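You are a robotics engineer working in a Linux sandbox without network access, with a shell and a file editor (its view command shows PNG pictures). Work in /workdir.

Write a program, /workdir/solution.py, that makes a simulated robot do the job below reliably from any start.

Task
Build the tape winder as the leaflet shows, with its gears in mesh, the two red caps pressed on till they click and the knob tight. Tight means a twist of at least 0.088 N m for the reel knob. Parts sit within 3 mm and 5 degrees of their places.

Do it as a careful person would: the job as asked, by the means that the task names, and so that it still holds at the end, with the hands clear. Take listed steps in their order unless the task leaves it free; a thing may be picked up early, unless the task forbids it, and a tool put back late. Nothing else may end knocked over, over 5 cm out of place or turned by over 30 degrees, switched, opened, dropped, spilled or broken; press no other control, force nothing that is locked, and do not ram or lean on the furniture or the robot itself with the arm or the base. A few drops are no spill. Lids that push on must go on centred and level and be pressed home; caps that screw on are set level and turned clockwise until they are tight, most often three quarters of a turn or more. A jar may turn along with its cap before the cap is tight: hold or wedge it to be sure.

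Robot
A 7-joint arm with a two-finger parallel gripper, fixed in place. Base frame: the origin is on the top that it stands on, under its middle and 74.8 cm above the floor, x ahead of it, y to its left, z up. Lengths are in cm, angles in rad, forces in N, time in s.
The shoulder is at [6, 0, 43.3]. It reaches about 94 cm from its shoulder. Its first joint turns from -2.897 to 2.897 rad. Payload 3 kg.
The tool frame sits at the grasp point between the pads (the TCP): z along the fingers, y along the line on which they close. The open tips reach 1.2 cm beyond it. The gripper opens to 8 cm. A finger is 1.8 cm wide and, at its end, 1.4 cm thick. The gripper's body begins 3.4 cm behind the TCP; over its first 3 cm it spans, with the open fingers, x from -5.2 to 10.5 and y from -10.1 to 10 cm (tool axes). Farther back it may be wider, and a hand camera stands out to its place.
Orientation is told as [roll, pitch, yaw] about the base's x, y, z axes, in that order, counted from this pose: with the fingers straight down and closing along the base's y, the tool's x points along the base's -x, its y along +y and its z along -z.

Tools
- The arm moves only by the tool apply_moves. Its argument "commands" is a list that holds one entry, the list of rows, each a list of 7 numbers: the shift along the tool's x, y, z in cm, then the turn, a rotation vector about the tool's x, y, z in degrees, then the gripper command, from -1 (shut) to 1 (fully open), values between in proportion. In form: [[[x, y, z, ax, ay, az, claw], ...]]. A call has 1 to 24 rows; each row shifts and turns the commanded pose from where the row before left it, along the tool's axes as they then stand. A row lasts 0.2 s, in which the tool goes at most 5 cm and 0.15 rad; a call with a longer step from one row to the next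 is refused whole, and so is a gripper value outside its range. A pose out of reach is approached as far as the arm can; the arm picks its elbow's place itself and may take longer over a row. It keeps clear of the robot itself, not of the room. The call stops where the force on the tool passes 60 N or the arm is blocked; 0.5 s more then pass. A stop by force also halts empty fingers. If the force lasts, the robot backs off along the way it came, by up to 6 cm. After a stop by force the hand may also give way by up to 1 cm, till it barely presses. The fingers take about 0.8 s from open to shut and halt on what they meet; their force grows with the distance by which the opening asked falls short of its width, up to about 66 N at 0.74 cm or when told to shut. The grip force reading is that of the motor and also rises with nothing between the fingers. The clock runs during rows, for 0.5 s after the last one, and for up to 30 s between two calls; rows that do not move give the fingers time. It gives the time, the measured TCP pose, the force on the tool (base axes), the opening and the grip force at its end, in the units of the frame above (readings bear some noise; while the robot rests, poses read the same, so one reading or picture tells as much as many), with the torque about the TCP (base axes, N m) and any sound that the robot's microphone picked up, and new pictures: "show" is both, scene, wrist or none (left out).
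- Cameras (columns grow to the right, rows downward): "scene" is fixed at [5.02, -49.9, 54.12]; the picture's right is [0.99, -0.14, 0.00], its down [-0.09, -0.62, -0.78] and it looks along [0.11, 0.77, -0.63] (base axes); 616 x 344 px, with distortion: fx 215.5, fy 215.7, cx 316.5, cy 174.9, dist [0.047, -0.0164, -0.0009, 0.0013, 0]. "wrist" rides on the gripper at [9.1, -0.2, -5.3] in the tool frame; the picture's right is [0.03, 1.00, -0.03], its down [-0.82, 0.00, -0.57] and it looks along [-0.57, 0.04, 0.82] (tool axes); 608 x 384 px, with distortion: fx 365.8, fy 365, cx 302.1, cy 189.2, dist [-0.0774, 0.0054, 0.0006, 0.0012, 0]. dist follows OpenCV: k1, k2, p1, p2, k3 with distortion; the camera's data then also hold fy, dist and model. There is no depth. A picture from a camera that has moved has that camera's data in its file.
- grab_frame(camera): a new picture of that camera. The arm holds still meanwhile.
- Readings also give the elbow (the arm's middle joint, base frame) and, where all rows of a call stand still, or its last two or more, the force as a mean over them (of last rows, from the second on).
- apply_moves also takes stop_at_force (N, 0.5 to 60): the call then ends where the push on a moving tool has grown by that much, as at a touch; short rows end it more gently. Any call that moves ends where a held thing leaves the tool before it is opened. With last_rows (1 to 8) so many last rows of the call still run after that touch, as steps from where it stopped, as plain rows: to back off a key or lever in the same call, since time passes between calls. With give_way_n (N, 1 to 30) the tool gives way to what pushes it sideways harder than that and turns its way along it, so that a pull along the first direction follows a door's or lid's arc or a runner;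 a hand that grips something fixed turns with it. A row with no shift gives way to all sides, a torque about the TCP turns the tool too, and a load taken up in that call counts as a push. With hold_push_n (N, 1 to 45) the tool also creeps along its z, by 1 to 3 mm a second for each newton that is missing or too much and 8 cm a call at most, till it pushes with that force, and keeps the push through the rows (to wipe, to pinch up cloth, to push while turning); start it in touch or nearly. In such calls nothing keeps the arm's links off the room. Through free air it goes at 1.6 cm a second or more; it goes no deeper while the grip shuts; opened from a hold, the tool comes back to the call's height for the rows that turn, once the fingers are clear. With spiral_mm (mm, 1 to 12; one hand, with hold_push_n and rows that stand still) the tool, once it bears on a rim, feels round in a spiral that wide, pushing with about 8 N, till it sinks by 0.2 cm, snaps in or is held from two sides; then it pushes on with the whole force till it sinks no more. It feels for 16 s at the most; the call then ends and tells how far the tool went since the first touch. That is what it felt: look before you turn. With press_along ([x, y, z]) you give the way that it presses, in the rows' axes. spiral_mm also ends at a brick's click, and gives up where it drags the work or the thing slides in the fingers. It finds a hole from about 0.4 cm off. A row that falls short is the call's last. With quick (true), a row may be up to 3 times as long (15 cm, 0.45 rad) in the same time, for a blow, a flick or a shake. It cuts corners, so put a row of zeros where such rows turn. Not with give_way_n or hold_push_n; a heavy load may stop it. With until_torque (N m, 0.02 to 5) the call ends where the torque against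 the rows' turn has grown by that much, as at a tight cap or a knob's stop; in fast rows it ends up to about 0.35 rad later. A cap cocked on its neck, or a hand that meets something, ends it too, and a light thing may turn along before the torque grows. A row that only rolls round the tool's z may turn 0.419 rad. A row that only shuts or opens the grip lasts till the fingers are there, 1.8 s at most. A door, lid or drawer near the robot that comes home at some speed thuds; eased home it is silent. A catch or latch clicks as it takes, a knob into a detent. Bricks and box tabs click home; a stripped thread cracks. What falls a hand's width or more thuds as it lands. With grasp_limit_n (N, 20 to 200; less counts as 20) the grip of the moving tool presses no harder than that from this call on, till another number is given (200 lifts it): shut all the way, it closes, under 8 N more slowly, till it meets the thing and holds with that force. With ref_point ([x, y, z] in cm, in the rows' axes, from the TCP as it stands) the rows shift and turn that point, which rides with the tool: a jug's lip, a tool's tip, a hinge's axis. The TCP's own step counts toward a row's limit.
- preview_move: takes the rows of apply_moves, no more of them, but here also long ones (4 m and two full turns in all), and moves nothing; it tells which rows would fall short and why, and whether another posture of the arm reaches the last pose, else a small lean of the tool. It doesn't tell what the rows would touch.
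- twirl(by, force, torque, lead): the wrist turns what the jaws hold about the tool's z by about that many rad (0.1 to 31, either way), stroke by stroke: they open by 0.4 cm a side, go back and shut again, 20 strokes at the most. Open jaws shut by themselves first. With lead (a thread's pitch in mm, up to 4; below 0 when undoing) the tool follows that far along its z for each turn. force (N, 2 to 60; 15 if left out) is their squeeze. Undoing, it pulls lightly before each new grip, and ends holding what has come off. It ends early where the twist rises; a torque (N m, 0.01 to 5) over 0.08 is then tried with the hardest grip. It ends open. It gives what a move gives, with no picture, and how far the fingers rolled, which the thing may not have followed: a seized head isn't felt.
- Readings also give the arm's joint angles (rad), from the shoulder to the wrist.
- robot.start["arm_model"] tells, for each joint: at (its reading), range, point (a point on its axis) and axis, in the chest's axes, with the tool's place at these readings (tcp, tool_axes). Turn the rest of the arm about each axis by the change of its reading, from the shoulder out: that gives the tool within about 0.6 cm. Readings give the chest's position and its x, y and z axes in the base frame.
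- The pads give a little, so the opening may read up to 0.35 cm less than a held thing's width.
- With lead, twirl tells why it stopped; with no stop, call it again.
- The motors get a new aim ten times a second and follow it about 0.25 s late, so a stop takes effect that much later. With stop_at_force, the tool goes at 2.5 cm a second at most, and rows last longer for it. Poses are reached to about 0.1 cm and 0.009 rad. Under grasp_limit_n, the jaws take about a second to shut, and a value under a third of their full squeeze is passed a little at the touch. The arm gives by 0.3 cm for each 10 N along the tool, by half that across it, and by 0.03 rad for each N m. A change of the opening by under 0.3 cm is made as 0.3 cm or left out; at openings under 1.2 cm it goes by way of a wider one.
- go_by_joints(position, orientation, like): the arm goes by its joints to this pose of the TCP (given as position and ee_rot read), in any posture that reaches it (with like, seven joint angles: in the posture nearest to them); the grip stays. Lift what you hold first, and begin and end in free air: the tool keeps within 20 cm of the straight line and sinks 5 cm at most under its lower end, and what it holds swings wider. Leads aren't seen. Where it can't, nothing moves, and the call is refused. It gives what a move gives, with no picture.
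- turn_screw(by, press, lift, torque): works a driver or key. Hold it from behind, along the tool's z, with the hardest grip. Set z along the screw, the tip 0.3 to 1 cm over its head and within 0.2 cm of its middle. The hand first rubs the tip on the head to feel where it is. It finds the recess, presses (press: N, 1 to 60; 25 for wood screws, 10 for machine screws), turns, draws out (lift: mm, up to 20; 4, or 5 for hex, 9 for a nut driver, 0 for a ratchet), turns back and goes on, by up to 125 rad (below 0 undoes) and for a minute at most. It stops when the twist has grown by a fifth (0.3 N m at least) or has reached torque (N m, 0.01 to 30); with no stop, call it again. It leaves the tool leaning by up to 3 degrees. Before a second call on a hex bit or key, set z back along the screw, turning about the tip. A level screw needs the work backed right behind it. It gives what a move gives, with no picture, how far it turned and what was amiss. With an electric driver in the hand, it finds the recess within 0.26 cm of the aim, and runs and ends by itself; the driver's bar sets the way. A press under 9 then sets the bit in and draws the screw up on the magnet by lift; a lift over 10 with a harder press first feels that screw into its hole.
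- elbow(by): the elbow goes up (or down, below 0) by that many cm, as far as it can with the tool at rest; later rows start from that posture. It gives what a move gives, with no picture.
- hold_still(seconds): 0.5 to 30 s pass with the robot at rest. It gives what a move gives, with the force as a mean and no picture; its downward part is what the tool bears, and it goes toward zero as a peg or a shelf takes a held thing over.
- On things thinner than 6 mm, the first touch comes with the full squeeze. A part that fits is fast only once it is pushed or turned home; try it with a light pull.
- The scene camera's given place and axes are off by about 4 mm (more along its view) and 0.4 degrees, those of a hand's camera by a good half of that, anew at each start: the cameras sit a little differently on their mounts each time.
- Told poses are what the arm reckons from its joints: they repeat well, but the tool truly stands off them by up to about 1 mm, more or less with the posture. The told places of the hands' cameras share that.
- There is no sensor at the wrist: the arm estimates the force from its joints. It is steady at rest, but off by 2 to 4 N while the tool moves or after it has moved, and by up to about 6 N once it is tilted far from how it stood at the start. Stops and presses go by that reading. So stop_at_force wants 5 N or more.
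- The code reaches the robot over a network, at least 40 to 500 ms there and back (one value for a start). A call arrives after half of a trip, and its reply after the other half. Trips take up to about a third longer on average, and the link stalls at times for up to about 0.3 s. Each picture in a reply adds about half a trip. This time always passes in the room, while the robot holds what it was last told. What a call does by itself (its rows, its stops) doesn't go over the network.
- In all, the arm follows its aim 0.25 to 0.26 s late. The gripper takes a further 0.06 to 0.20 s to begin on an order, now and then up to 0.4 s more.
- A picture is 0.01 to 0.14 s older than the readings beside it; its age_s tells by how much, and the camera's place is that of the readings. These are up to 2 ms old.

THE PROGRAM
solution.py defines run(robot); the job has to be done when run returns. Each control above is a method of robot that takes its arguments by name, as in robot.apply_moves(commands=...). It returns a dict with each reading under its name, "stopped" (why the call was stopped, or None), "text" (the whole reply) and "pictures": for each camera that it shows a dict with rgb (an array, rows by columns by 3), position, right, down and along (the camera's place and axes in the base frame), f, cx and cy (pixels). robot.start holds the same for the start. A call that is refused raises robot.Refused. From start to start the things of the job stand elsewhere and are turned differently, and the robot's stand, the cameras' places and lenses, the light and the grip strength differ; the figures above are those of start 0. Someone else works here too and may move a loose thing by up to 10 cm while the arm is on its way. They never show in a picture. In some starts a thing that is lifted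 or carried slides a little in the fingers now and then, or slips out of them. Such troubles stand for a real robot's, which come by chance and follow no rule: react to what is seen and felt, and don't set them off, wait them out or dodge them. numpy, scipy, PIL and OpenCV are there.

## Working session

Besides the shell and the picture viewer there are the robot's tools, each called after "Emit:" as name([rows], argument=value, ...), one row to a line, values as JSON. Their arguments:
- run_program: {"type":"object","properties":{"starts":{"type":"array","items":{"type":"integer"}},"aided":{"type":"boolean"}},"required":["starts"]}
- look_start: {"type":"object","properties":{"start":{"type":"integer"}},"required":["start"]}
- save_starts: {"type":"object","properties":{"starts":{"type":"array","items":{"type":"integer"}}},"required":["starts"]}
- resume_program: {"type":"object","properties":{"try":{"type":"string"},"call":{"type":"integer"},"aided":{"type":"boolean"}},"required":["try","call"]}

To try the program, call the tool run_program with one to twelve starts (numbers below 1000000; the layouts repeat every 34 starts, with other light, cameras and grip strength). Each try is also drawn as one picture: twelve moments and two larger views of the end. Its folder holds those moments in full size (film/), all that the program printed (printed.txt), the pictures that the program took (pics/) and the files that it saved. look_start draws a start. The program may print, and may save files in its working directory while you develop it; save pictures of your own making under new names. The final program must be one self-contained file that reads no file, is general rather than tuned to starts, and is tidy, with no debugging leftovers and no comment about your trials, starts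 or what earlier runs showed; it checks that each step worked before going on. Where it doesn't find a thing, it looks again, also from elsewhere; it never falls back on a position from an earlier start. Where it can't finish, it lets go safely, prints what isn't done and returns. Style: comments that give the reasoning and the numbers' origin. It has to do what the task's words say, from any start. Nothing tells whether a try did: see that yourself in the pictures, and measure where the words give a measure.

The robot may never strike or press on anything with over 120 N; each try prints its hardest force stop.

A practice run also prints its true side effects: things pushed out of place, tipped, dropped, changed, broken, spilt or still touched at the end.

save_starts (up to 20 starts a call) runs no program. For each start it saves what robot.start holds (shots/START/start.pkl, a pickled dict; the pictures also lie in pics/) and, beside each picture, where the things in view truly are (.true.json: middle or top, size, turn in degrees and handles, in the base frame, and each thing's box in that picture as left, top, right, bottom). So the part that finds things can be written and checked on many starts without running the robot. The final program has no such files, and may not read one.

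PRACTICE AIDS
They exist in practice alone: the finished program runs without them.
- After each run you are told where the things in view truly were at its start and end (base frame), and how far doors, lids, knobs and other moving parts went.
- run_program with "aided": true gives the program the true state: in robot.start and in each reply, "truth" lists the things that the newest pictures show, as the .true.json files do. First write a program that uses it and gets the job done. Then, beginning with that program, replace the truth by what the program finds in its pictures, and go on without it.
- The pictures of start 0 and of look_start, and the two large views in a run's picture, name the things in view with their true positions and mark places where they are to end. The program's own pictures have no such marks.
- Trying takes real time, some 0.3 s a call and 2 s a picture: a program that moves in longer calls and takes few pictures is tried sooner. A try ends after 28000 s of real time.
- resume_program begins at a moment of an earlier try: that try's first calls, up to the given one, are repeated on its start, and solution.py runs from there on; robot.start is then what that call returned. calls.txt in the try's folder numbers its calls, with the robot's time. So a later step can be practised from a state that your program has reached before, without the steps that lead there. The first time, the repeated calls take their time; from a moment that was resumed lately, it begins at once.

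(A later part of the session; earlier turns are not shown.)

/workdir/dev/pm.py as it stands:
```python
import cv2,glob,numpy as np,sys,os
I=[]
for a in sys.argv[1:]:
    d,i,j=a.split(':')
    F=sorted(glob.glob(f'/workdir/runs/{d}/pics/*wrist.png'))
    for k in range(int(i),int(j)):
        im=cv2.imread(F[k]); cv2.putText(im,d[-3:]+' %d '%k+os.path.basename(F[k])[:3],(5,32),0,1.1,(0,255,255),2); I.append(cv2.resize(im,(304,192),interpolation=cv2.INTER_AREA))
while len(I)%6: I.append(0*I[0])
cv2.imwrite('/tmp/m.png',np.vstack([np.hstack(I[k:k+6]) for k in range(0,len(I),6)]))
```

View /tmp/m.png

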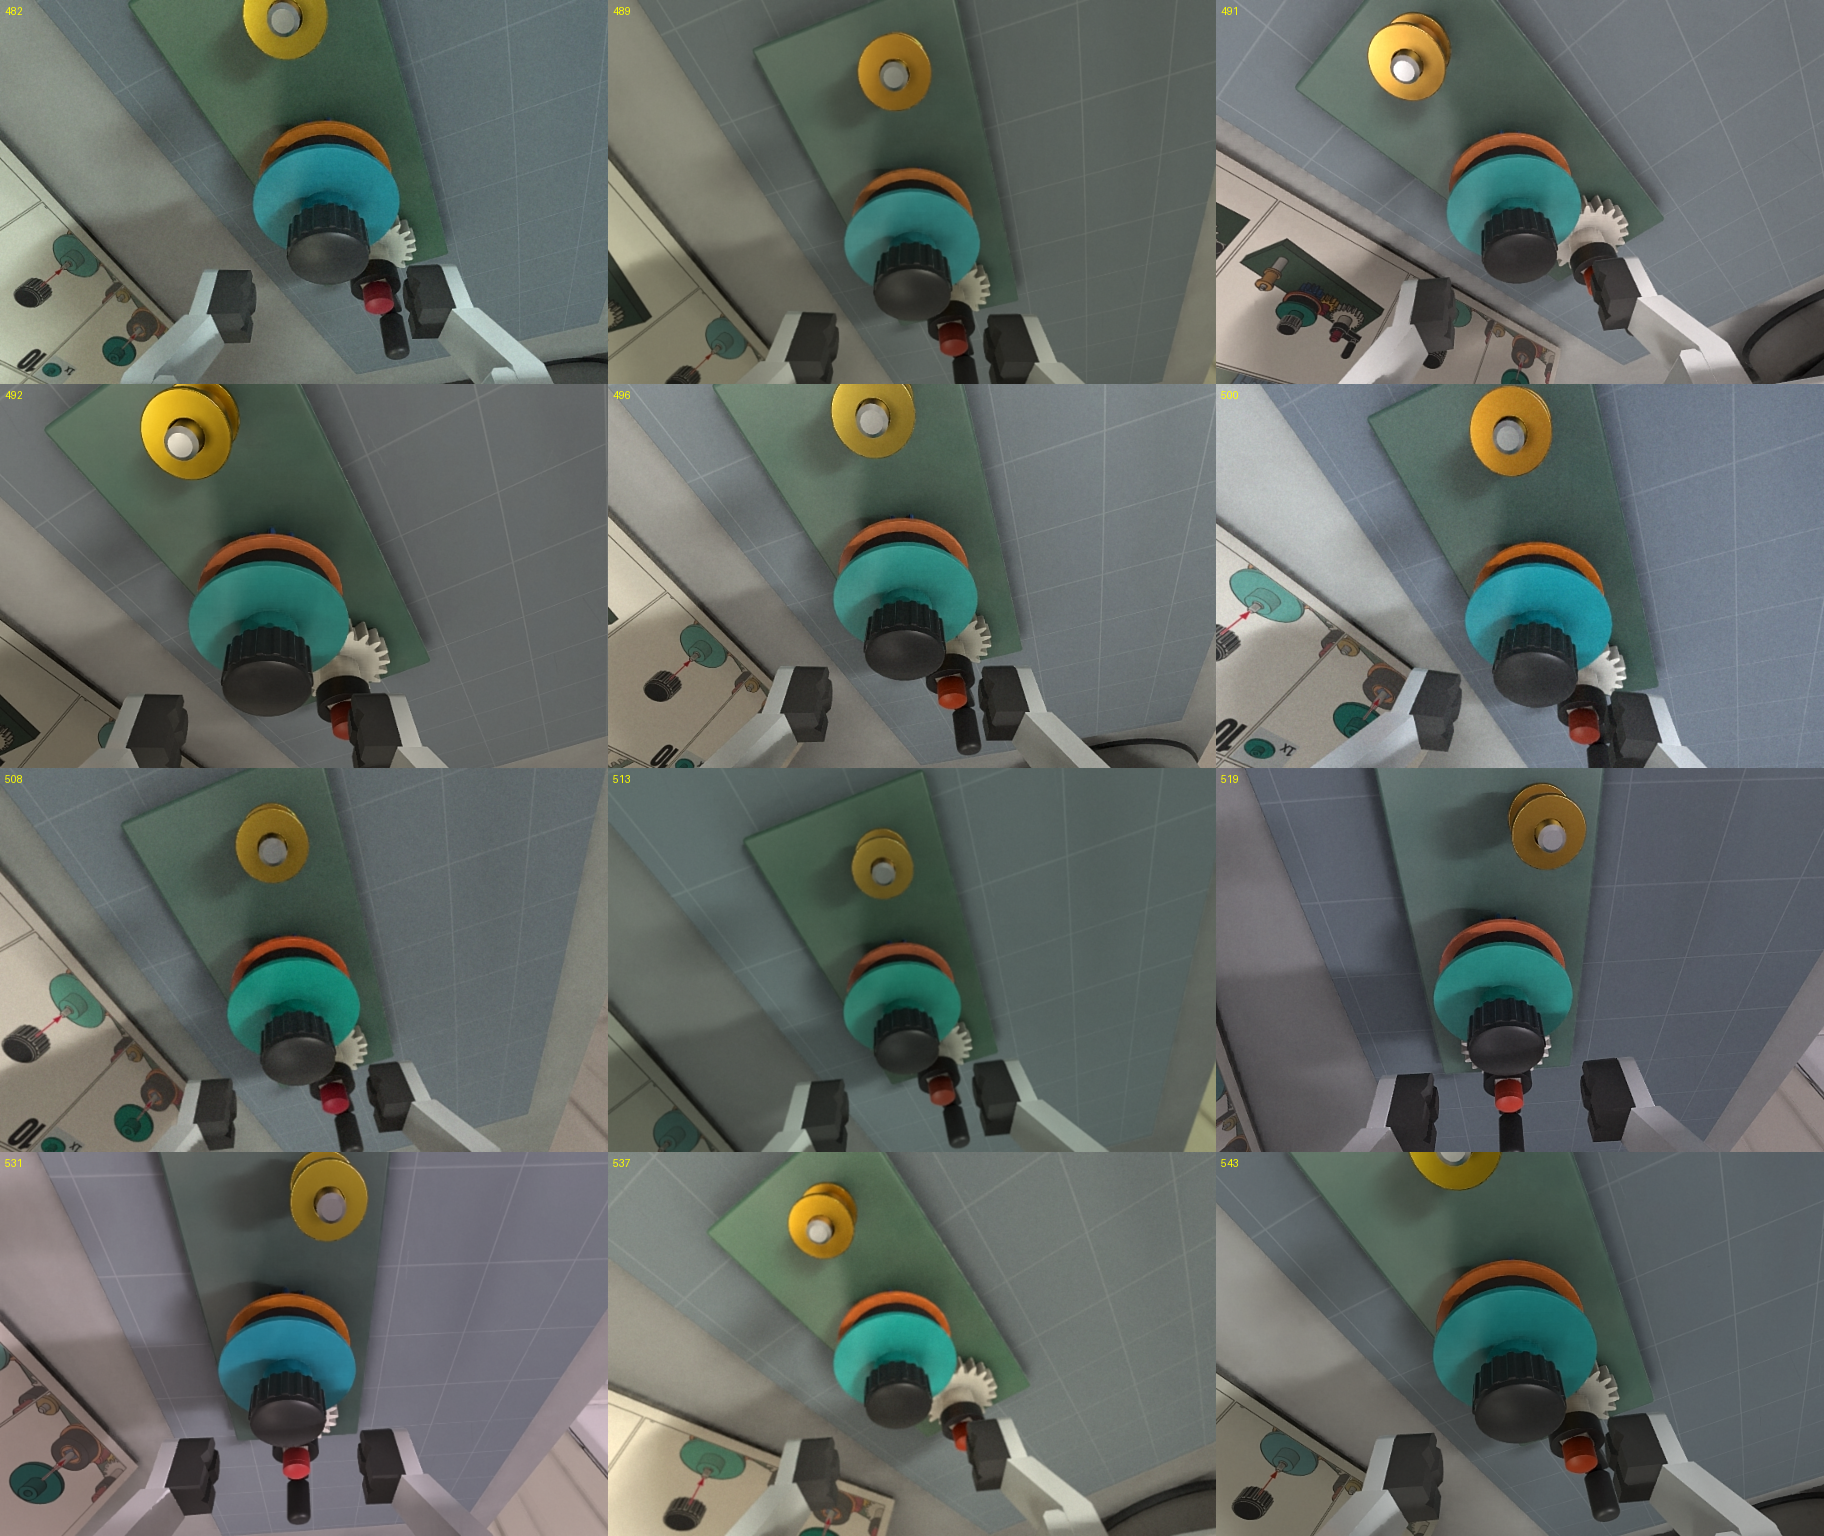

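```bash
cd /workdir && sed -n 56,130p runs/040_start543/calls.txt | tr '\n' ';' ; echo; grep -n "stopped on its way" -B25 -A8 solution.py | head -120; python3 dev/pm.py 040_start543:18:42
```

```text
56 158.8 s apply_moves;57 160.7 s apply_moves;58 163.4 s go_by_joints;59 163.8 s grab_frame;60 166.2 s go_by_joints;61 166.6 s grab_frame;62 169.5 s go_by_joints;63 169.9 s grab_frame;64 172.4 s go_by_joints;65 172.8 s grab_frame;66 175.5 s go_by_joints;67 175.8 s grab_frame;68 178.5 s apply_moves;69 179.0 s grab_frame;70 191.7 s apply_moves;71 195.7 s go_by_joints;72 196.8 s apply_moves;73 197.1 s grab_frame;74 198.8 s apply_moves;75 199.2 s grab_frame;76 203.4 s apply_moves;77 204.7 s apply_moves;78 206.4 s apply_moves;79 208.2 s apply_moves;80 209.6 s apply_moves;81 211.5 s apply_moves;82 212.7 s apply_moves;83 215.6 s apply_moves;84 219.2 s go_by_joints;85 220.4 s apply_moves;86 224.8 s apply_moves;87 226.7 s apply_moves;88 228.1 s apply_moves;89 229.6 s apply_moves;90 233.9 s apply_moves;91 235.4 s apply_moves;92 238.1 s go_by_joints;93 239.1 s apply_moves;94 239.4 s grab_frame;95 241.0 s apply_moves;96 241.4 s grab_frame;97 246.9 s apply_moves;98 248.2 s apply_moves;99 249.9 s apply_moves;100 251.8 s apply_moves;101 253.3 s apply_moves;102 255.6 s apply_moves;103 256.9 s apply_moves;104 258.9 s apply_moves;105 261.3 s go_by_joints;106 262.5 s apply_moves;107 264.2 s apply_moves;108 264.5 s grab_frame;109 266.2 s apply_moves;110 266.6 s grab_frame;111 268.7 s apply_moves;112 270.2 s apply_moves;113 271.6 s apply_moves;114 277.2 s apply_moves;115 279.7 s apply_moves;116 281.3 s apply_moves;117 282.8 s apply_moves;118 283.1 s grab_frame;119 284.7 s apply_moves;120 285.0 s grab_frame;121 289.3 s apply_moves;122 290.9 s apply_moves;123 293.7 s go_by_joints;124 295.1 s apply_moves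;125 295.5 s grab_frame;126 297.1 s apply_moves;127 297.4 s grab_frame;128 301.1 s apply_moves;129 302.5 s apply_moves;130 303.7 s apply_moves;
1005-            if (reached[1:].all() and postures[-1, 3] < bend and gaps[2, 0] * drift >= 0
1006-                    and (gaps.min(1) > np.minimum(0.3, gaps[:, 0] - 0.1)).all()):
1007-                return top, postures[-1]
1008-        return None, None
1009-
1010-    def hop(self, goal, joints):
1011-        """Goes up and over to above the goal, as low as is clear: a part that slips then doesn't
1012-        fall far. Tells whether there is such a way."""
1013-        arm = self.arm
1014-        for fussy, height in itertools.product((True, False), (5.5, 7.5, 10, 13, 18)):
1015-            here, start = self.way_up(arm.aim, arm.joints, height, fussy)
1016-            there, end = self.way_up(self.raised(goal, 5.5), joints, height, fussy)
1017-            if (here and there and self.swing_is_clear(start, end)
1018-                    and self.arm_gaps(arm.linkage.postures([goal], near=end)[0])[0] > -1):
1019-                short = abs(end - start).max() < 0.3        # then the straight line is the same way
1020-                try:
1021-                    if arm.glide(here) and (arm.glide(there) if short else arm.swing(there, end)):
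1022-                        return True
1023-                except arm.robot.Refused:
1024-                    # Close to its own stand the robot plans no ways. Rows do, if they end in that posture.
1025-                    if abs(arm.linkage.postures([there], near=arm.joints)[0] - end).max() > 0.3:
1026-                        continue
1027-                    if arm.trace(there, end):
1028-                        return True
1029-                raise Trouble("it slipped out of the fingers" if self.held and not arm.grips
1030:                              else "the arm was stopped on its way")
1031-        return False
1032-
1033-    def travel(self, goal, joints):
1034-        """Goes to the goal, if need be in the arm's present posture or by way of the free air before
1035-        the base. Tells whether there is a way."""
1036-        arm = self.arm
1037-        (kept,), (reached,) = arm.linkage.postures([goal], near=arm.joints)
1038-        if not (self.hop(goal, joints) or reached and self.hop(goal, kept)):
```

View /tmp/m.png

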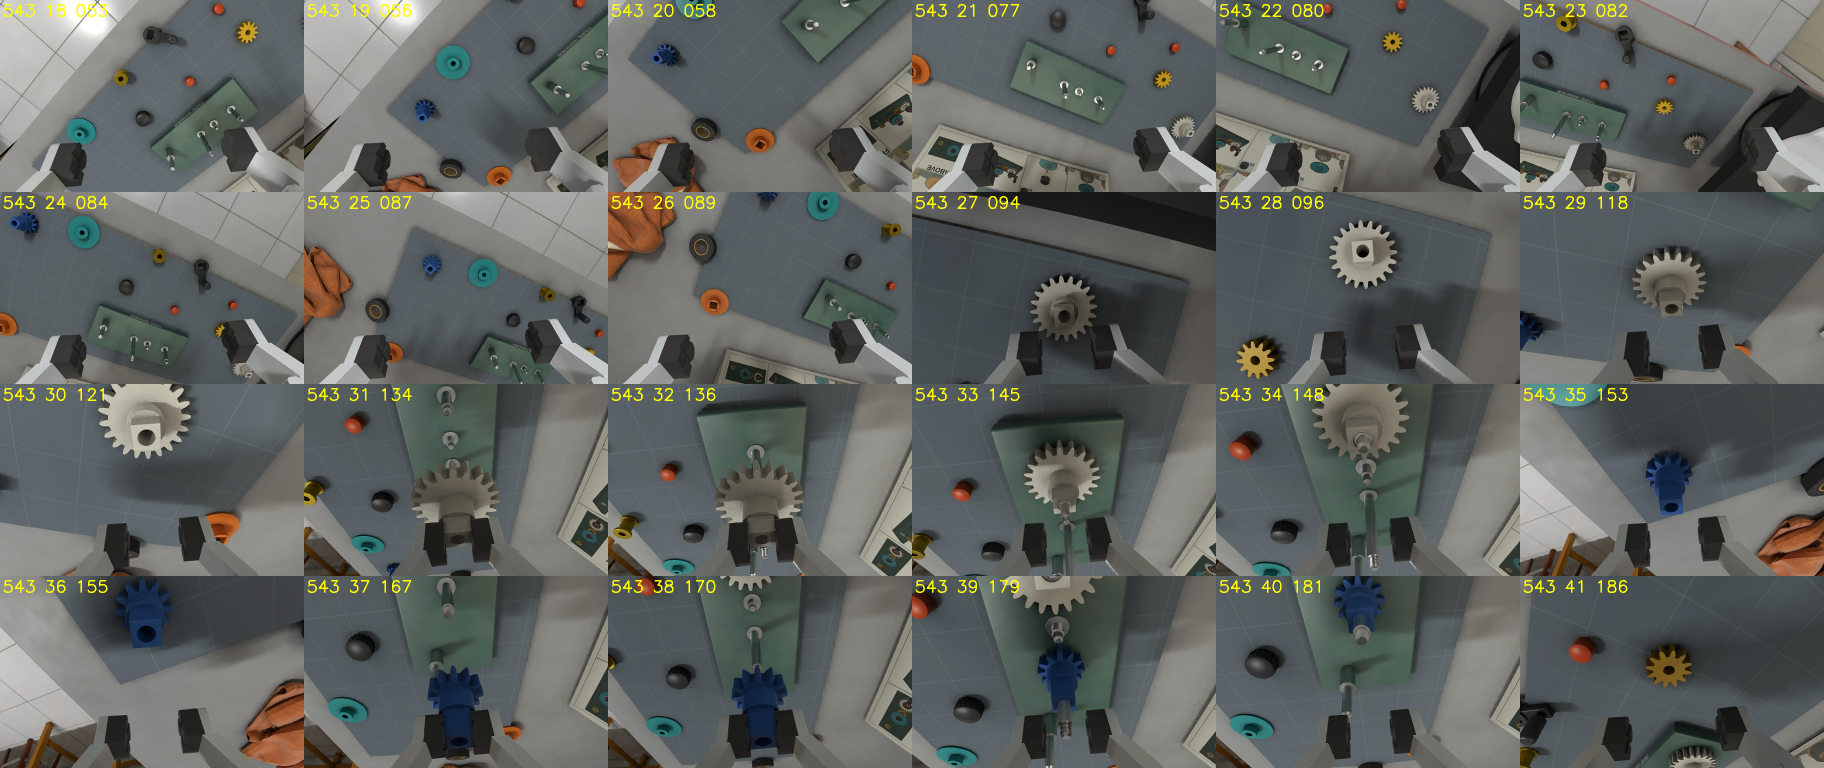

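```bash
cd /workdir && cp solution.py dev/solution_040.py && md5sum solution.py && grep -n "def trace" -A28 solution.py && grep -n "def glide" -A30 solution.py && cat > solution.py <<'E'
def run(robot):
    print(robot.start.get("stopped"))
    print(robot.start["text"])
E
```

```text
47e92ec365cc632178d677706bb2380c  solution.py
821:    def trace(self, goal, joints):
822-        """Goes the same way in rows. With 0.04 rad for all joints together, a row is under 4 cm long."""
823-        count = int(abs(joints - self.joints).sum() / 0.04) + 2
824-        _, _, R, p = self.linkage.forward(np.linspace(self.joints, joints, count)[1:])
825-        return self.follow([Pose(*q) for q in zip(R, p)]) and self.glide(goal)
826-
827-    def jaws(self, opening, **options):
828-        self.claw = float(np.clip(opening / 4 - 1, -1, 1))
829-        self.note(self.robot.apply_moves(commands=[[[0, 0, 0, 0, 0, 0, self.claw]] * 2], **options))
830-
831-
832-# ---------------------------------------------------------------------------------------------
833-# Keeping clear of things
834-# ---------------------------------------------------------------------------------------------
835-
836-# The hand's body in the tool's frame: 20 cm long, slimmer toward the fingers, with a block on its back.
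837-HAND_BOXES = np.array([[[-2.2, -10.3, -5.4], [2.2, 10.3, -3.4]], [[-3.2, -10.4, -12.6], [3.2, 10.4, -5.4]],
838-                       [[-5.3, -3.0, -9.0], [-2.2, 3.0, -3.9]]])
839-# The robot's own mounting plate, the turntable under it, the arm's foot and the mast, in its frame.
840-STAND_BOXES = np.array([[[-20, -13.3, 7], [14.8, 24, 10.2]], [[-9, -9, -1], [9, 9, 7]],
841-                        [[-10, -7.5, 10], [13, 7.5, 24]], [[-19, 12, 10], [-12, 19, 100]]])
842-# In the base's frame, with some cm to spare: the wall shelves over the back of the bench, and the
843-# bench beyond the board's far end, where other things lie.
844-FURNITURE_BOXES = np.array([[[-90, 15, 58], [90, 60, 130]], [[39.5, -25, -1], [80, 25, 5.5]]])
845-LEAFLET_LEAN = 0.55             # it leans back so far on its prop
846-SWIVELS = (0.15, 0.7, -0.4)     # the elbow is best a little on the side away from the shelves
847-
848-
849-def box_gaps(points, boxes):
778:    def glide(self, goal, speed=12.0, **options):
779-        """Goes straight to the goal at about so many cm a second. Tells whether nothing stopped it."""
780-        count = int(max(norm(goal.p - self.aim.p) / (0.2 * speed), self.aim.angle_to(goal) / 0.12) + 0.999)
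781-        return (self.follow([self.aim.toward(goal, (k + 1) / count) for k in range(count)], **options)
782-                or self.false_alarm and self.glide(goal, speed, **options))
783-
784-    def follow(self, poses, **options):
785-        """Goes through the poses, one a row. Tells whether nothing stopped it."""
786-        rows = []
787-        for pose in poses:
788-            step, self.aim = self.aim.inv() @ pose, pose
789-            rows.append(np.r_[step.p, np.degrees(turn_vector(step.R)), self.claw].tolist())
790-        for first in range(0, len(rows), 24):
791-            self.note(self.robot.apply_moves(commands=[rows[first:first + 24]], **options))
792-            if self.reply["stopped"] or "out of reach" in self.reply["text"]:
793-                self.aim = self.pose
794-                return False
795-        if "hold_push_n" in options:        # the push has moved the aim along the tool
796-            self.aim = self.aim @ Pose(p=Z * self.aim.into(self.pose.p)[2])
797-        return True
798-
799-    def stir(self, radius, twist, push):
800-        """Circles out to the radius and back, twisting to and fro, while it pushes along the tool."""
801-        self.follow([self.aim @ Pose(turn(Z * twist * np.sin(2 * a)), turn(Z * 5 * a) @ X * radius * np.sin(a))
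802-                     for a in np.linspace(0, np.pi, 25)[1:]], hold_push_n=push)
803-
804-    def ease(self, goal, speed, **options):
805-        """Glides to the goal and makes up for how far the arm now stands off its aim. That comes
806-        from friction, so it holds only while the arm goes on in the same direction."""
807-        return self.glide(goal @ self.pose.inv() @ self.aim, speed, **options)
808-
```

Emit:
resume_program(try="040_start543", call=53)

```text
start 543: the program ran to its end; ended at 155 s after 0 calls; force stops 0; side effects: none; picture: runs/041_start543/film.png
truly, at the start (base frame, cm): large gear middle [29.0, 14.7, 2.2], turned 109.0 degrees; idler gear middle [31.6, 3.3, 0.9], turned -164.0 degrees; reel gear middle [75.3, -2.9, 2.5], turned -110.0 degrees; crank middle [42.5, -6.6, 2.3], turned -57.0 degrees; lower flange middle [76.7, 20.2, 1.3], turned -169.0 degrees; label tape coil middle [82.2, 10.5, 0.8], turned -172.0 degrees; upper flange middle [65.6, -5.0, 1.1], turned -14.0 degrees; guide roller middle [51.6, -6.5, 1.5], turned -3.0 degrees; spindle cap middle [32.9, -2.9, 1.0], turned -53.0 degrees; spindle cap middle [44.0, 2.7, 1.0], turned -132.0 degrees; reel knob middle [54.9, 1.7, 1.1], turned -140.0 degrees; leaflet middle [49.7, 39.4, 12.5], turned 2.0 degrees; winder base middle [48.5, 11.8, 4.4], turned -1.0 degrees; work board middle [48.4, 7.1, 0.0], turned -1.0 degrees
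truly, at the end (base frame, cm): large gear middle [20.6, 10.8, 2.2], turned 107.0 degrees; idler gear middle [31.6, 3.3, 0.9], turned -164.0 degrees; reel gear middle [75.3, -2.9, 2.5], turned -110.0 degrees; crank middle [42.5, -6.6, 2.3], turned -57.0 degrees; lower flange middle [76.7, 20.2, 1.3], turned -169.0 degrees; label tape coil middle [82.2, 10.5, 0.8], turned -172.0 degrees; upper flange middle [65.6, -5.0, 1.1], turned -14.0 degrees; guide roller middle [51.6, -6.5, 1.5], turned -3.0 degrees; spindle cap middle [32.9, -2.9, 1.0], turned -53.0 degrees; spindle cap middle [44.0, 2.7, 1.0], turned -132.0 degrees; reel knob middle [54.9, 1.7, 1.1], turned -140.0 degrees; winder base middle [48.5, 11.8, 4.4], turned -1.0 degrees; work board middle [48.4, 7.1, 0.0], turned -1.0 degrees; leaflet middle [49.7, 39.4, 12.5], turned 2.0 degrees
None
time_s: 154.4
position: [24.26, 12.48, 11.59]
ee_rot: [0.012, -0.197, -2.878]
wrist_force: [0.5, -0.1, -1.4]
wrist_torque: [0.36, 0.13, -0.09]
gripper_width: 2.79
gripper_force: 0.0
joint angles: [-0.258, 0.278, 0.487, 2.997, -0.997, 0.176, -2.175]
elbow: [22.09, -0.31, 71.69]
joints allow a turn about the tool's z of: [4.363, 0.0]
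chest position: [0.0, -0.01, 43.29]
chest axes: [[1.0, 0.0, 0.0], [0.0, 1.0, 0.0], [0.0, 0.0, 1.0]]
```

Emit:
resume_program(try="040_start543", call=54)

```text
start 543: the program ran to its end; ended at 156 s after 0 calls; force stops 0; side effects: none; picture: runs/042_start543/film.png
truly, at the start (base frame, cm): large gear middle [29.0, 14.7, 2.2], turned 109.0 degrees; idler gear middle [31.6, 3.3, 0.9], turned -164.0 degrees; reel gear middle [75.3, -2.9, 2.5], turned -110.0 degrees; crank middle [42.5, -6.6, 2.3], turned -57.0 degrees; lower flange middle [76.7, 20.2, 1.3], turned -169.0 degrees; label tape coil middle [82.2, 10.5, 0.8], turned -172.0 degrees; upper flange middle [65.6, -5.0, 1.1], turned -14.0 degrees; guide roller middle [51.6, -6.5, 1.5], turned -3.0 degrees; spindle cap middle [32.9, -2.9, 1.0], turned -53.0 degrees; spindle cap middle [44.0, 2.7, 1.0], turned -132.0 degrees; reel knob middle [54.9, 1.7, 1.1], turned -140.0 degrees; leaflet middle [49.7, 39.4, 12.5], turned 2.0 degrees; winder base middle [48.5, 11.8, 4.4], turned -1.0 degrees; work board middle [48.4, 7.1, 0.0], turned -1.0 degrees
truly, at the end (base frame, cm): large gear middle [20.6, 10.8, 2.2], turned 107.0 degrees; idler gear middle [31.6, 3.3, 0.9], turned -164.0 degrees; reel gear middle [75.3, -2.9, 2.5], turned -110.0 degrees; crank middle [42.5, -6.6, 2.3], turned -57.0 degrees; lower flange middle [76.7, 20.2, 1.3], turned -169.0 degrees; label tape coil middle [82.2, 10.5, 0.8], turned -172.0 degrees; upper flange middle [65.6, -5.0, 1.1], turned -14.0 degrees; guide roller middle [51.6, -6.5, 1.5], turned -3.0 degrees; spindle cap middle [32.9, -2.9, 1.0], turned -53.0 degrees; spindle cap middle [44.0, 2.7, 1.0], turned -132.0 degrees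; reel knob middle [54.9, 1.7, 1.1], turned -140.0 degrees; winder base middle [48.5, 11.8, 4.4], turned -1.0 degrees; work board middle [48.4, 7.1, 0.0], turned -1.0 degrees; leaflet middle [49.7, 39.4, 12.5], turned 2.0 degrees
None
time_s: 155.5
position: [24.28, 12.49, 11.58]
ee_rot: [0.012, -0.197, -2.88]
wrist_force: [0.3, -0.1, -1.4]
wrist_torque: [0.35, 0.1, -0.09]
gripper_width: 2.79
gripper_force: 0.0
joint angles: [-0.258, 0.278, 0.487, 2.997, -0.997, 0.178, -2.175]
elbow: [22.09, -0.31, 71.69]
out of reach, approached as far as the arm can: row 1 (row 1: the arm would meet the robot's body; short by 0.4 cm and 0.017 rad)
joints allow a turn about the tool's z of: [4.363, 0.0]
chest position: [0.0, -0.01, 43.29]
chest axes: [[1.0, 0.0, 0.0], [0.0, 1.0, 0.0], [0.0, 0.0, 1.0]]
```

```bash
cd /workdir && cp dev/solution_040.py solution.py && md5sum solution.py && sed -n 1,60p solution.py
```

```text
47e92ec365cc632178d677706bb2380c  solution.py
"""Builds the tape winder as its leaflet shows.

The hand camera is calibrated on the winder's base. Every part is then found by its colour,
measured by fitting its drawing to the edges in the pictures, taken, measured again between the
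fingers and lowered on to its spindle under a force stop. Units are cm, rad and N.
"""
import itertools
from dataclasses import dataclass, replace

import cv2
import numpy as np
from scipy.spatial.transform import Rotation

# ---------------------------------------------------------------------------------------------
# Poses and pictures
# ---------------------------------------------------------------------------------------------

X, Y, Z = np.eye(3)
FINGERS_DOWN = np.diag([-1.0, 1.0, -1.0])   # the tool's axes at roll = pitch = yaw = 0


def turn(vector):
    return Rotation.from_rotvec(vector).as_matrix()


def turn_vector(matrix):
    return Rotation.from_matrix(matrix).as_rotvec()


def tool_axes(roll, pitch, yaw):
    return Rotation.from_euler("xyz", [roll, pitch, yaw]).as_matrix() @ FINGERS_DOWN


def norm(v):
    return np.linalg.norm(v, axis=-1)


def unit(v):
    return v / np.maximum(norm(v), 1e-12)[..., None]


def wrap(angle, period=2 * np.pi):
    return (angle + period / 2) % period - period / 2


class Pose:
    """A frame: its axes are the columns of R, its origin is p."""

    def __init__(self, R=np.eye(3), p=(0, 0, 0)):
        self.R, self.p = np.array(R, float), np.array(p, float)

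    def __matmul__(self, other):
        return Pose(self.R @ other.R, self.R @ other.p + self.p)

    def inv(self):
        return Pose(self.R.T, -self.R.T @ self.p)

    def out(self, points):
        return np.asarray(points, float) @ self.R.T + self.p
```

Emit:
run_program(starts=[612,613,614,616,617,619,620,622,623,626,630,635])

```text
start 612: the program ran to its end; ended at 1199 s after 594 calls; force stops 0; side effects: none; picture: runs/043_start612/film.png
truly, at the start (base frame, cm): large gear middle [52.7, 1.1, 1.7], turned 29.0 degrees; idler gear middle [41.0, -0.2, 0.5], turned 166.0 degrees; reel gear middle [66.7, 23.0, 2.0], turned 175.0 degrees; crank middle [35.4, 18.3, 1.8], turned 95.0 degrees; lower flange middle [69.5, 11.0, 0.9], turned 170.0 degrees; label tape coil middle [82.2, 20.6, 0.7], turned -39.0 degrees; upper flange middle [76.9, 32.1, 0.7], turned -170.0 degrees; guide roller middle [77.5, 11.8, 1.1], turned -137.0 degrees; spindle cap middle [48.9, 5.9, 0.6], turned -152.0 degrees; reel knob middle [53.7, 13.5, 0.7], turned 65.0 degrees; winder base middle [51.6, 20.2, 3.8], turned 14.0 degrees; work board middle [52.8, 15.5, -0.4], turned 14.0 degrees; leaflet middle [50.7, 44.2, 12.2], turned 14.0 degrees
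truly, at the end (base frame, cm): large gear middle [46.0, 19.2, 3.2], turned 0.0 degrees; idler gear middle [49.8, 20.1, 2.1], turned -38.0 degrees; crank middle [44.8, 19.2, 5.6], turned 1.0 degrees; lower flange middle [52.7, 20.6, 4.7], turned -167.0 degrees; label tape coil middle [52.7, 20.6, 4.8], turned -51.0 degrees; upper flange middle [52.6, 20.7, 6.1], turned 169.0 degrees; guide roller middle [59.2, 20.5, 4.7], turned -156.0 degrees; spindle cap middle [46.0, 19.2, 5.5], turned 167.0 degrees; spindle cap middle [49.8, 20.0, 3.2], turned 138.0 degrees; reel knob middle [52.6, 20.6, 7.5], turned 22.0 degrees; winder base middle [51.8, 20.4, 3.8], turned 12.0 degrees; work board middle [52.8, 15.5, -0.4], turned 14.0 degrees; leaflet middle [50.7, 44.2, 12.2], turned 14.0 degrees
large gear: it slipped out of the fingers
red cap: it no longer lies where it was seen
The winder is built.

start 613: the program ran to its end; ended at 788 s after 444 calls; force stops 0; side effects: none; picture: runs/043_start613/film.png
truly, at the start (base frame, cm): large gear middle [24.6, 20.3, 2.2], turned 78.0 degrees; idler gear middle [40.0, -0.7, 1.0], turned -92.0 degrees; reel gear middle [76.2, 29.2, 2.5], turned 72.0 degrees; crank middle [34.5, 11.1, 2.3], turned 156.0 degrees; lower flange middle [83.2, 34.0, 1.3], turned 43.0 degrees; label tape coil middle [72.5, 10.0, 1.1], turned 134.0 degrees; upper flange middle [79.8, 11.5, 1.1], turned 22.0 degrees; guide roller middle [71.2, 17.5, 1.6], turned -33.0 degrees; spindle cap middle [38.3, 6.8, 1.1], turned 116.0 degrees; spindle cap middle [46.5, 11.9, 1.1], turned -58.0 degrees; reel knob middle [54.7, 8.0, 1.2], turned 129.0 degrees; leaflet middle [44.3, 45.3, 13.7], turned 6.0 degrees; winder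 base middle [52.9, 20.8, 4.4], turned 9.0 degrees; work board middle [53.6, 16.0, 0.0], turned 9.0 degrees
truly, at the end (base frame, cm): large gear middle [46.7, 19.8, 3.8], turned -81.0 degrees; idler gear middle [50.8, 20.5, 2.6], turned 84.0 degrees; crank middle [45.4, 19.6, 6.3], turned 9.0 degrees; lower flange middle [53.8, 20.9, 5.4], turned 6.0 degrees; label tape coil middle [53.8, 20.8, 5.5], turned 124.0 degrees; upper flange middle [53.8, 20.9, 6.9], turned 7.0 degrees; guide roller middle [60.8, 20.4, 5.4], turned -63.0 degrees; spindle cap middle [46.7, 19.9, 6.2], turned 101.0 degrees; spindle cap middle [50.8, 20.5, 3.8], turned -120.0 degrees; reel knob middle [53.8, 21.0, 8.4], turned 76.0 degrees; winder base middle [52.9, 20.8, 4.4], turned 9.0 degrees; work board middle [53.6, 16.0, 0.0], turned 9.0 degrees; leaflet middle [44.3, 45.3, 13.7], turned 6.0 degrees
The winder is built.

start 614: the program ran to its end; ended at 938 s after 492 calls; force stops 0; side effects: none; picture: runs/043_start614/film.png
truly, at the start (base frame, cm): large gear middle [31.2, -5.7, 2.0], turned -136.0 degrees; idler gear middle [20.7, -22.9, 0.8], turned 60.0 degrees; reel gear middle [30.5, -33.3, 2.3], turned -120.0 degrees; crank middle [21.0, -8.8, 2.1], turned 175.0 degrees; lower flange middle [68.4, -28.0, 1.2], turned 116.0 degrees; label tape coil middle [49.2, -38.2, 1.0], turned 110.0 degrees; upper flange middle [62.7, -49.3, 0.7], turned 2.0 degrees; guide roller middle [54.1, -40.9, 1.4], turned -32.0 degrees; spindle cap middle [23.4, -27.4, 0.9], turned 37.0 degrees; spindle cap middle [37.2, -28.0, 0.9], turned -153.0 degrees; reel knob middle [40.5, -34.6, 1.0], turned 64.0 degrees; work board middle [40.0, -23.4, -0.1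], turned -37.0 degrees; winder base middle [42.9, -19.6, 4.2], turned -37.0 degrees
truly, at the end (base frame, cm): large gear middle [38.0, -15.9, 3.6], turned 141.0 degrees; idler gear middle [41.2, -18.3, 2.4], turned -142.0 degrees; reel gear middle [43.6, -20.1, 3.9], turned -127.0 degrees; crank middle [37.0, -15.1, 6.1], turned -39.0 degrees; lower flange middle [43.6, -20.2, 5.2], turned 53.0 degrees; label tape coil middle [43.6, -20.1, 5.3], turned 93.0 degrees; upper flange middle [43.6, -20.2, 6.6], turned -16.0 degrees; guide roller middle [48.0, -25.4, 5.2], turned -48.0 degrees; spindle cap middle [38.0, -15.9, 6.0], turned 37.0 degrees; spindle cap middle [41.2, -18.3, 3.6], turned 146.0 degrees; reel knob middle [43.6, -20.1, 8.1], turned -3.0 degrees; winder base middle [42.9, -19.6, 4.2], turned -37.0 degrees; work board middle [40.0, -23.4, -0.1], turned -37.0 degrees; leaflet middle [64.7, -0.8, 12.1], turned -36.0 degrees
The winder is built.

start 616: the program ran to its end; ended at 897 s after 478 calls; force stops 0; side effects: none; picture: runs/043_start616/film.png
truly, at the start (base frame, cm): large gear middle [18.5, -31.5, 1.9], turned 8.0 degrees; idler gear middle [40.9, -42.0, 0.8], turned 61.0 degrees; reel gear middle [49.4, -36.2, 2.2], turned 52.0 degrees; crank middle [23.0, -38.2, 2.0], turned -14.0 degrees; lower flange middle [44.8, -51.7, 1.1], turned -35.0 degrees; label tape coil middle [68.9, -43.1, 0.6], turned 91.0 degrees; upper flange middle [28.4, -43.1, 0.9], turned 26.0 degrees; guide roller middle [55.7, -51.6, 1.3], turned -138.0 degrees; spindle cap middle [42.3, -47.0, 0.9], turned 162.0 degrees; spindle cap middle [29.7, -27.4, 0.9], turned 79.0 degrees; reel knob middle [38.3, -36.2, 1.0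], turned 117.0 degrees; work board middle [36.3, -31.0, -0.2], turned -40.0 degrees; winder base middle [39.4, -27.3, 4.0], turned -40.0 degrees
truly, at the end (base frame, cm): large gear middle [34.8, -23.5, 3.5], turned 50.0 degrees; idler gear middle [37.8, -26.0, 2.3], turned -85.0 degrees; crank middle [33.9, -22.8, 5.9], turned -40.0 degrees; lower flange middle [40.2, -27.9, 5.0], turned -39.0 degrees; upper flange middle [40.1, -28.0, 6.4], turned 26.0 degrees; guide roller middle [44.1, -33.3, 5.0], turned -153.0 degrees; spindle cap middle [34.8, -23.5, 5.8], turned 162.0 degrees; reel knob middle [40.1, -27.9, 7.8], turned 114.0 degrees; winder base middle [39.4, -27.4, 4.0], turned -40.0 degrees; work board middle [36.3, -31.0, -0.2], turned -40.0 degrees; leaflet middle [52.4, -4.3, 12.7], turned -49.0 degrees
The winder is built.

start 617: the program ran to its end; ended at 1074 s after 532 calls; force stops 0; side effects: none; picture: runs/043_start617/film.png
truly, at the start (base frame, cm): large gear middle [27.1, 27.0, 1.7], turned -150.0 degrees; idler gear middle [30.5, 17.7, 0.5], turned 63.0 degrees; reel gear middle [65.7, 29.5, 2.0], turned -152.0 degrees; crank middle [23.7, 20.1, 1.8], turned 126.0 degrees; lower flange middle [69.3, 48.8, 0.6], turned -98.0 degrees; label tape coil middle [77.5, 32.9, 0.6], turned -122.0 degrees; upper flange middle [59.0, 27.5, 0.7], turned 117.0 degrees; guide roller middle [63.5, 53.5, 1.1], turned 145.0 degrees; spindle cap middle [60.8, 34.7, 0.6], turned -42.0 degrees; spindle cap middle [43.5, 22.4, 0.6], turned -71.0 degrees; reel knob middle [50.7, 17.9, 0.7], turned -104.0 degrees; leaflet middle [32.5, 59.9, 12.0], turned 39.0 degrees; winder base middle [42.1, 32.4, 3.9], turned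 30.0 degrees; work board middle [44.5, 28.3, -0.4], turned 30.0 degrees; work board middle [24.0, 63.8, 66.4], turned 30.0 degrees
truly, at the end (base frame, cm): large gear middle [36.8, 29.3, 3.3], turned 124.0 degrees; idler gear middle [40.3, 31.4, 2.1], turned -138.0 degrees; crank middle [35.8, 28.6, 5.8], turned 34.0 degrees; lower flange middle [43.0, 32.9, 4.9], turned -149.0 degrees; label tape coil middle [43.0, 32.8, 5.0], turned -107.0 degrees; upper flange middle [43.0, 32.9, 6.4], turned 132.0 degrees; guide roller middle [49.6, 34.9, 4.9], turned 129.0 degrees; spindle cap middle [36.8, 29.3, 5.7], turned -57.0 degrees; spindle cap middle [40.3, 31.4, 3.4], turned -116.0 degrees; reel knob middle [43.0, 32.9, 7.8], turned -102.0 degrees; winder base middle [42.2, 32.5, 3.9], turned 30.0 degrees; work board middle [44.6, 28.3, -0.4], turned 30.0 degrees; leaflet middle [32.5, 59.9, 12.0], turned 39.0 degrees
The winder is built.

start 619: the program ran to its end; ended at 938 s after 478 calls; force stops 0; side effects: none; picture: runs/043_start619/film.png
truly, at the start (base frame, cm): large gear middle [17.1, -29.7, 2.0], turned 53.0 degrees; idler gear middle [27.4, -8.4, 0.9], turned -16.0 degrees; reel gear middle [49.4, -40.7, 2.3], turned 33.0 degrees; crank middle [25.7, -19.2, 2.1], turned 30.0 degrees; lower flange middle [59.1, -55.7, 1.2], turned -148.0 degrees; label tape coil middle [45.8, -44.8, 1.0], turned -62.0 degrees; upper flange middle [41.1, -57.9, 1.0], turned 2.0 degrees; guide roller middle [22.5, -35.6, 1.4], turned 79.0 degrees; spindle cap middle [26.9, -47.3, 0.1], turned -98.0 degrees; spindle cap middle [31.0, -30.7, 1.0], turned 113.0 degrees; reel knob middle [33.6, -42.1, 1.1], turned 31.0 degrees
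truly, at the end (base frame, cm): large gear middle [36.3, -25.7, 3.5], turned 38.0 degrees; idler gear middle [38.7, -28.7, 2.4], turned 174.0 degrees; crank middle [35.6, -24.7, 5.9], turned -52.0 degrees; lower flange middle [40.5, -31.0, 5.0], turned -141.0 degrees; upper flange middle [40.5, -31.0, 6.5], turned -14.0 degrees; guide roller middle [43.2, -37.0, 5.1], turned 79.0 degrees; spindle cap middle [36.3, -25.6, 5.8], turned 173.0 degrees; spindle cap middle [38.7, -28.7, 3.5], turned 23.0 degrees; reel knob middle [40.5, -31.0, 7.8], turned 97.0 degrees; winder base middle [40.0, -30.3, 4.1], turned -52.0 degrees; work board middle [36.2, -33.3, 0.0], turned -52.0 degrees; leaflet middle [61.7, -19.4, 12.7], turned -54.0 degrees
crank: the fingers didn't close on it
The winder is built.

start 620: the program ran to its end; ended at 898 s after 456 calls; force stops 0; side effects: none; picture: runs/043_start620/film.png
truly, at the start (base frame, cm): large gear middle [16.6, 37.6, 2.1], turned -126.0 degrees; idler gear middle [29.5, 29.2, 0.8], turned 134.0 degrees; reel gear middle [54.5, 60.4, 2.4], turned -178.0 degrees; crank middle [19.5, 24.8, 2.2], turned 178.0 degrees; lower flange middle [37.1, 70.5, 1.2], turned 33.0 degrees; label tape coil middle [48.8, 52.9, 1.0], turned 76.0 degrees; upper flange middle [40.2, 57.9, 1.0], turned -107.0 degrees; guide roller middle [34.8, 59.9, 1.4], turned -5.0 degrees; spindle cap middle [43.1, 37.9, 0.9], turned 146.0 degrees; spindle cap middle [33.8, 44.1, 0.9], turned -43.0 degrees; reel knob middle [34.6, 35.2, 1.0], turned -118.0 degrees; leaflet middle [1.1, 58.9, 13.5], turned 37.0 degrees; winder base middle [28.3, 48.7, 4.3], turned 54.0 degrees; work board middle [32.1, 45.9, -0.1],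 turned 54.0 degrees
truly, at the end (base frame, cm): large gear middle [24.5, 43.6, 3.7], turned -127.0 degrees; idler gear middle [27.1, 46.9, 2.5], turned -52.0 degrees; crank middle [23.7, 42.5, 6.3], turned 53.0 degrees; lower flange middle [28.9, 49.5, 5.3], turned -34.0 degrees; label tape coil middle [28.9, 49.5, 5.5], turned 62.0 degrees; upper flange middle [28.9, 49.5, 6.9], turned -122.0 degrees; guide roller middle [34.4, 54.1, 5.4], turned 11.0 degrees; spindle cap middle [24.5, 43.6, 6.2], turned 132.0 degrees; spindle cap middle [27.0, 47.0, 3.7], turned -118.0 degrees; reel knob middle [28.9, 49.5, 8.4], turned 146.0 degrees; winder base middle [28.4, 48.7, 4.3], turned 53.0 degrees; work board middle [32.2, 45.9, -0.1], turned 53.0 degrees; leaflet middle [1.1, 58.9, 13.5], turned 37.0 degrees
The winder is built.

start 622: the program ran to its end; ended at 937 s after 496 calls; force stops 1, the hardest at 60 N; side effects: none; picture: runs/043_start622/film.png
truly, at the start (base frame, cm): large gear middle [33.0, -13.1, 2.4], turned 131.0 degrees; idler gear middle [28.2, -9.6, 1.2], turned 105.0 degrees; reel gear middle [60.9, -50.4, 2.6], turned 166.0 degrees; crank middle [26.8, -18.9, 2.5], turned -38.0 degrees; lower flange middle [55.4, -57.1, 1.6], turned 4.0 degrees; label tape coil middle [57.4, -46.4, 1.4], turned 138.0 degrees; upper flange middle [20.8, -33.4, 1.2], turned -32.0 degrees; guide roller middle [47.2, -57.1, 1.8], turned -88.0 degrees; spindle cap middle [48.7, -39.4, 1.3], turned -131.0 degrees; spindle cap middle [27.4, -26.7, 1.3], turned 57.0 degrees; reel knob middle [32.6, -41.1, 1.4], turned -161.0 degrees
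truly, at the end (base frame, cm): large gear middle [37.7, -23.0, 3.9], turned 130.0 degrees; idler gear middle [40.2, -25.9, 2.7], turned -66.0 degrees; crank middle [36.9, -22.1, 6.2], turned -50.0 degrees; lower flange middle [42.1, -28.1, 5.3], turned -49.0 degrees; upper flange middle [42.1, -28.1, 6.7], turned -33.0 degrees; guide roller middle [45.1, -33.8, 5.4], turned -76.0 degrees; spindle cap middle [40.2, -25.9, 3.8], turned -155.0 degrees; spindle cap middle [37.7, -23.0, 6.1], turned 28.0 degrees; reel knob middle [42.1, -28.1, 8.1], turned -125.0 degrees; winder base middle [41.5, -27.4, 4.4], turned -49.0 degrees; work board middle [37.9, -30.5, 0.3], turned -49.0 degrees; leaflet middle [66.9, -14.5, 12.3], turned -68.0 degrees
guide roller: it slipped out of the fingers
The winder is built.

start 623: the program ran to its end; ended at 1078 s after 535 calls; force stops 0; side effects: none; picture: runs/043_start623/film.png
truly, at the start (base frame, cm): large gear middle [33.6, 8.6, 1.8], turned 141.0 degrees; idler gear middle [21.7, 14.3, 0.5], turned 87.0 degrees; reel gear middle [78.8, 6.1, 2.1], turned -72.0 degrees; crank middle [53.8, 0.7, 1.9], turned 150.0 degrees; lower flange middle [78.7, 29.8, 0.9], turned 150.0 degrees; label tape coil middle [80.7, 21.7, 0.7], turned -4.0 degrees; upper flange middle [64.7, 15.5, 0.7], turned 137.0 degrees; guide roller middle [70.0, 5.0, 1.2], turned -101.0 degrees; spindle cap middle [43.6, -1.1, 0.7], turned 58.0 degrees; reel knob middle [54.0, 5.9, 0.8], turned -165.0 degrees; leaflet middle [41.9, 38.1, 13.1], turned 12.0 degrees; winder base middle [49.0, 16.6, 4.1], turned 10.0 degrees; work board middle [49.8, 12.0, -0.4], turned 10.0 degrees
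truly, at the end (base frame, cm): large gear middle [42.8, 15.5, 3.5], turned 99.0 degrees; idler gear middle [46.9, 16.2, 2.2], turned -122.0 degrees; crank middle [41.5, 15.3, 6.0], turned 9.0 degrees; lower flange middle [50.0, 16.7, 5.1], turned 100.0 degrees; label tape coil middle [50.0, 16.7, 5.2], turned -23.0 degrees; upper flange middle [50.0, 16.8, 6.6], turned 107.0 degrees; guide roller middle [57.1, 16.3, 5.1], turned -116.0 degrees; spindle cap middle [42.7, 15.5, 5.9], turned -177.0 degrees; reel knob middle [50.0, 16.7, 8.1], turned -175.0 degrees; winder base middle [49.1, 16.6, 4.1], turned 10.0 degrees; work board middle [49.8, 12.0, -0.4], turned 10.0 degrees; leaflet middle [41.9, 38.1, 13.1], turned 12.0 degrees
reel gear: it no longer lies where it was seen
The winder is built.

start 626: the program ran to its end; ended at 919 s after 512 calls; force stops 0; side effects: none; picture: runs/043_start626/film.png
truly, at the start (base frame, cm): large gear middle [12.0, 32.0, 1.9], turned 78.0 degrees; idler gear middle [48.0, 30.2, 0.7], turned 101.0 degrees; reel gear middle [37.5, 23.6, 2.2], turned -128.0 degrees; crank middle [16.8, 26.2, 2.0], turned 69.0 degrees; lower flange middle [48.8, 47.8, 1.1], turned -128.0 degrees; label tape coil middle [65.0, 40.3, 0.6], turned -126.0 degrees; upper flange middle [54.3, 63.7, 0.9], turned 175.0 degrees; guide roller middle [27.1, 21.9, 1.3], turned 77.0 degrees; spindle cap middle [23.6, 22.7, 0.8], turned -38.0 degrees; spindle cap middle [42.3, 28.9, 0.8], turned -7.0 degrees; reel knob middle [41.6, 34.0, 0.9], turned 65.0 degrees; leaflet middle [29.7, 67.9, 12.4], turned 31.0 degrees; winder base middle [33.7, 42.6, 4.1], turned 36.0 degrees; work board middle [36.4, 38.7, -0.2],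 turned 36.0 degrees
truly, at the end (base frame, cm): large gear middle [28.6, 38.9, 3.5], turned -145.0 degrees; idler gear middle [31.9, 41.2, 2.3], turned -100.0 degrees; reel gear middle [34.4, 43.0, 3.8], turned -144.0 degrees; crank middle [27.6, 38.2, 6.0], turned 35.0 degrees; lower flange middle [34.4, 43.0, 5.0], turned -144.0 degrees; label tape coil middle [34.4, 42.9, 5.2], turned 133.0 degrees; upper flange middle [34.4, 43.0, 6.5], turned 142.0 degrees; guide roller middle [40.7, 45.6, 5.1], turned 67.0 degrees; spindle cap middle [28.6, 38.9, 5.9], turned -153.0 degrees; reel knob middle [34.4, 43.0, 8.0], turned -153.0 degrees; winder base middle [33.7, 42.5, 4.1], turned 35.0 degrees; work board middle [36.5, 38.7, -0.2], turned 36.0 degrees; leaflet middle [29.7, 67.9, 12.4], turned 31.0 degrees
tape coil: it has slipped between the fingers
The winder is built.

start 630: the program ran to its end; ended at 1110 s after 513 calls; force stops 0; side effects: none; picture: runs/043_start630/film.png
truly, at the start (base frame, cm): large gear middle [26.6, -6.0, 2.6], turned -32.0 degrees; idler gear middle [18.4, -26.6, 1.4], turned 83.0 degrees; reel gear middle [42.2, -38.6, 2.9], turned -106.0 degrees; crank middle [18.9, -8.6, 2.7], turned -179.0 degrees; lower flange middle [67.2, -35.3, 1.7], turned 79.0 degrees; label tape coil middle [57.3, -51.6, 1.5], turned -25.0 degrees; upper flange middle [49.3, -42.0, 1.5], turned 136.0 degrees; guide roller middle [48.7, -34.8, 2.0], turned -132.0 degrees; spindle cap middle [23.0, -15.1, 1.5], turned -176.0 degrees; spindle cap middle [33.7, -25.5, 1.5], turned -118.0 degrees; reel knob middle [25.1, -29.7, 1.6], turned 65.0 degrees; winder base middle [41.2, -19.8, 4.8], turned -33.0 degrees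; work board middle [38.5, -23.8, 0.4], turned -33.0 degrees; leaflet middle [60.5, -5.9, 13.3], turned -31.0 degrees
truly, at the end (base frame, cm): large gear middle [35.8, -16.4, 4.2], turned -123.0 degrees; idler gear middle [39.2, -18.7, 3.0], turned -79.0 degrees; crank middle [34.7, -15.7, 6.8], turned -33.0 degrees; lower flange middle [41.9, -20.5, 5.8], turned 55.0 degrees; label tape coil middle [41.8, -20.5, 6.0], turned -27.0 degrees; upper flange middle [41.8, -20.4, 7.4], turned 136.0 degrees; guide roller middle [46.6, -25.6, 5.9], turned -133.0 degrees; spindle cap middle [35.7, -16.4, 6.7], turned 147.0 degrees; spindle cap middle [39.2, -18.7, 4.2], turned -179.0 degrees; reel knob middle [41.8, -20.4, 8.9], turned -25.0 degrees; winder base middle [41.0, -19.9, 4.8], turned -34.0 degrees; work board middle [38.5, -23.9, 0.4], turned -33.0 degrees; leaflet middle [60.5, -5.9, 13.3], turned -31.0 degrees
large gear: it slipped out of the fingers
The winder is built.

start 635: the program ran to its end; ended at 898 s after 491 calls; force stops 0; side effects: none; picture: runs/043_start635/film.png
truly, at the start (base frame, cm): large gear middle [38.1, 19.7, 2.4], turned -171.0 degrees; idler gear middle [28.3, 12.3, 1.2], turned -105.0 degrees; reel gear middle [70.0, 23.2, 2.7], turned -135.0 degrees; crank middle [47.6, -2.2, 2.5], turned -86.0 degrees; lower flange middle [81.1, 5.7, 1.6], turned 21.0 degrees; label tape coil middle [82.2, 34.3, 1.3], turned -71.0 degrees; upper flange middle [88.4, 18.6, 1.1], turned -152.0 degrees; guide roller middle [38.9, 9.5, 1.8], turned 141.0 degrees; spindle cap middle [40.5, -0.4, 1.3], turned 147.0 degrees; spindle cap middle [62.5, 4.8, 1.3], turned 153.0 degrees; reel knob middle [46.1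, 9.6, 1.4], turned -122.0 degrees; work board middle [55.4, 14.5, 0.3], turned 9.0 degrees; winder base middle [54.6, 19.4, 4.7], turned 9.0 degrees; leaflet middle [41.2, 38.6, 12.3], turned 8.0 degrees
truly, at the end (base frame, cm): large gear middle [48.5, 18.3, 4.1], turned -169.0 degrees; idler gear middle [52.6, 19.0, 2.8], turned 25.0 degrees; crank middle [47.3, 18.1, 6.6], turned 11.0 degrees; lower flange middle [55.6, 19.4, 5.6], turned 10.0 degrees; label tape coil middle [55.6, 19.4, 5.8], turned -51.0 degrees; upper flange middle [55.6, 19.4, 7.1], turned -90.0 degrees; guide roller middle [62.6, 18.9, 5.7], turned 111.0 degrees; spindle cap middle [48.5, 18.3, 6.5], turned 147.0 degrees; spindle cap middle [52.6, 19.0, 4.0], turned 136.0 degrees; reel knob middle [55.6, 19.5, 8.6], turned -22.0 degrees; winder base middle [54.7, 19.3, 4.7], turned 9.0 degrees; work board middle [55.5, 14.5, 0.3], turned 9.0 degrees; leaflet middle [41.2, 38.6, 12.3], turned 8.0 degrees
The winder is built.
```

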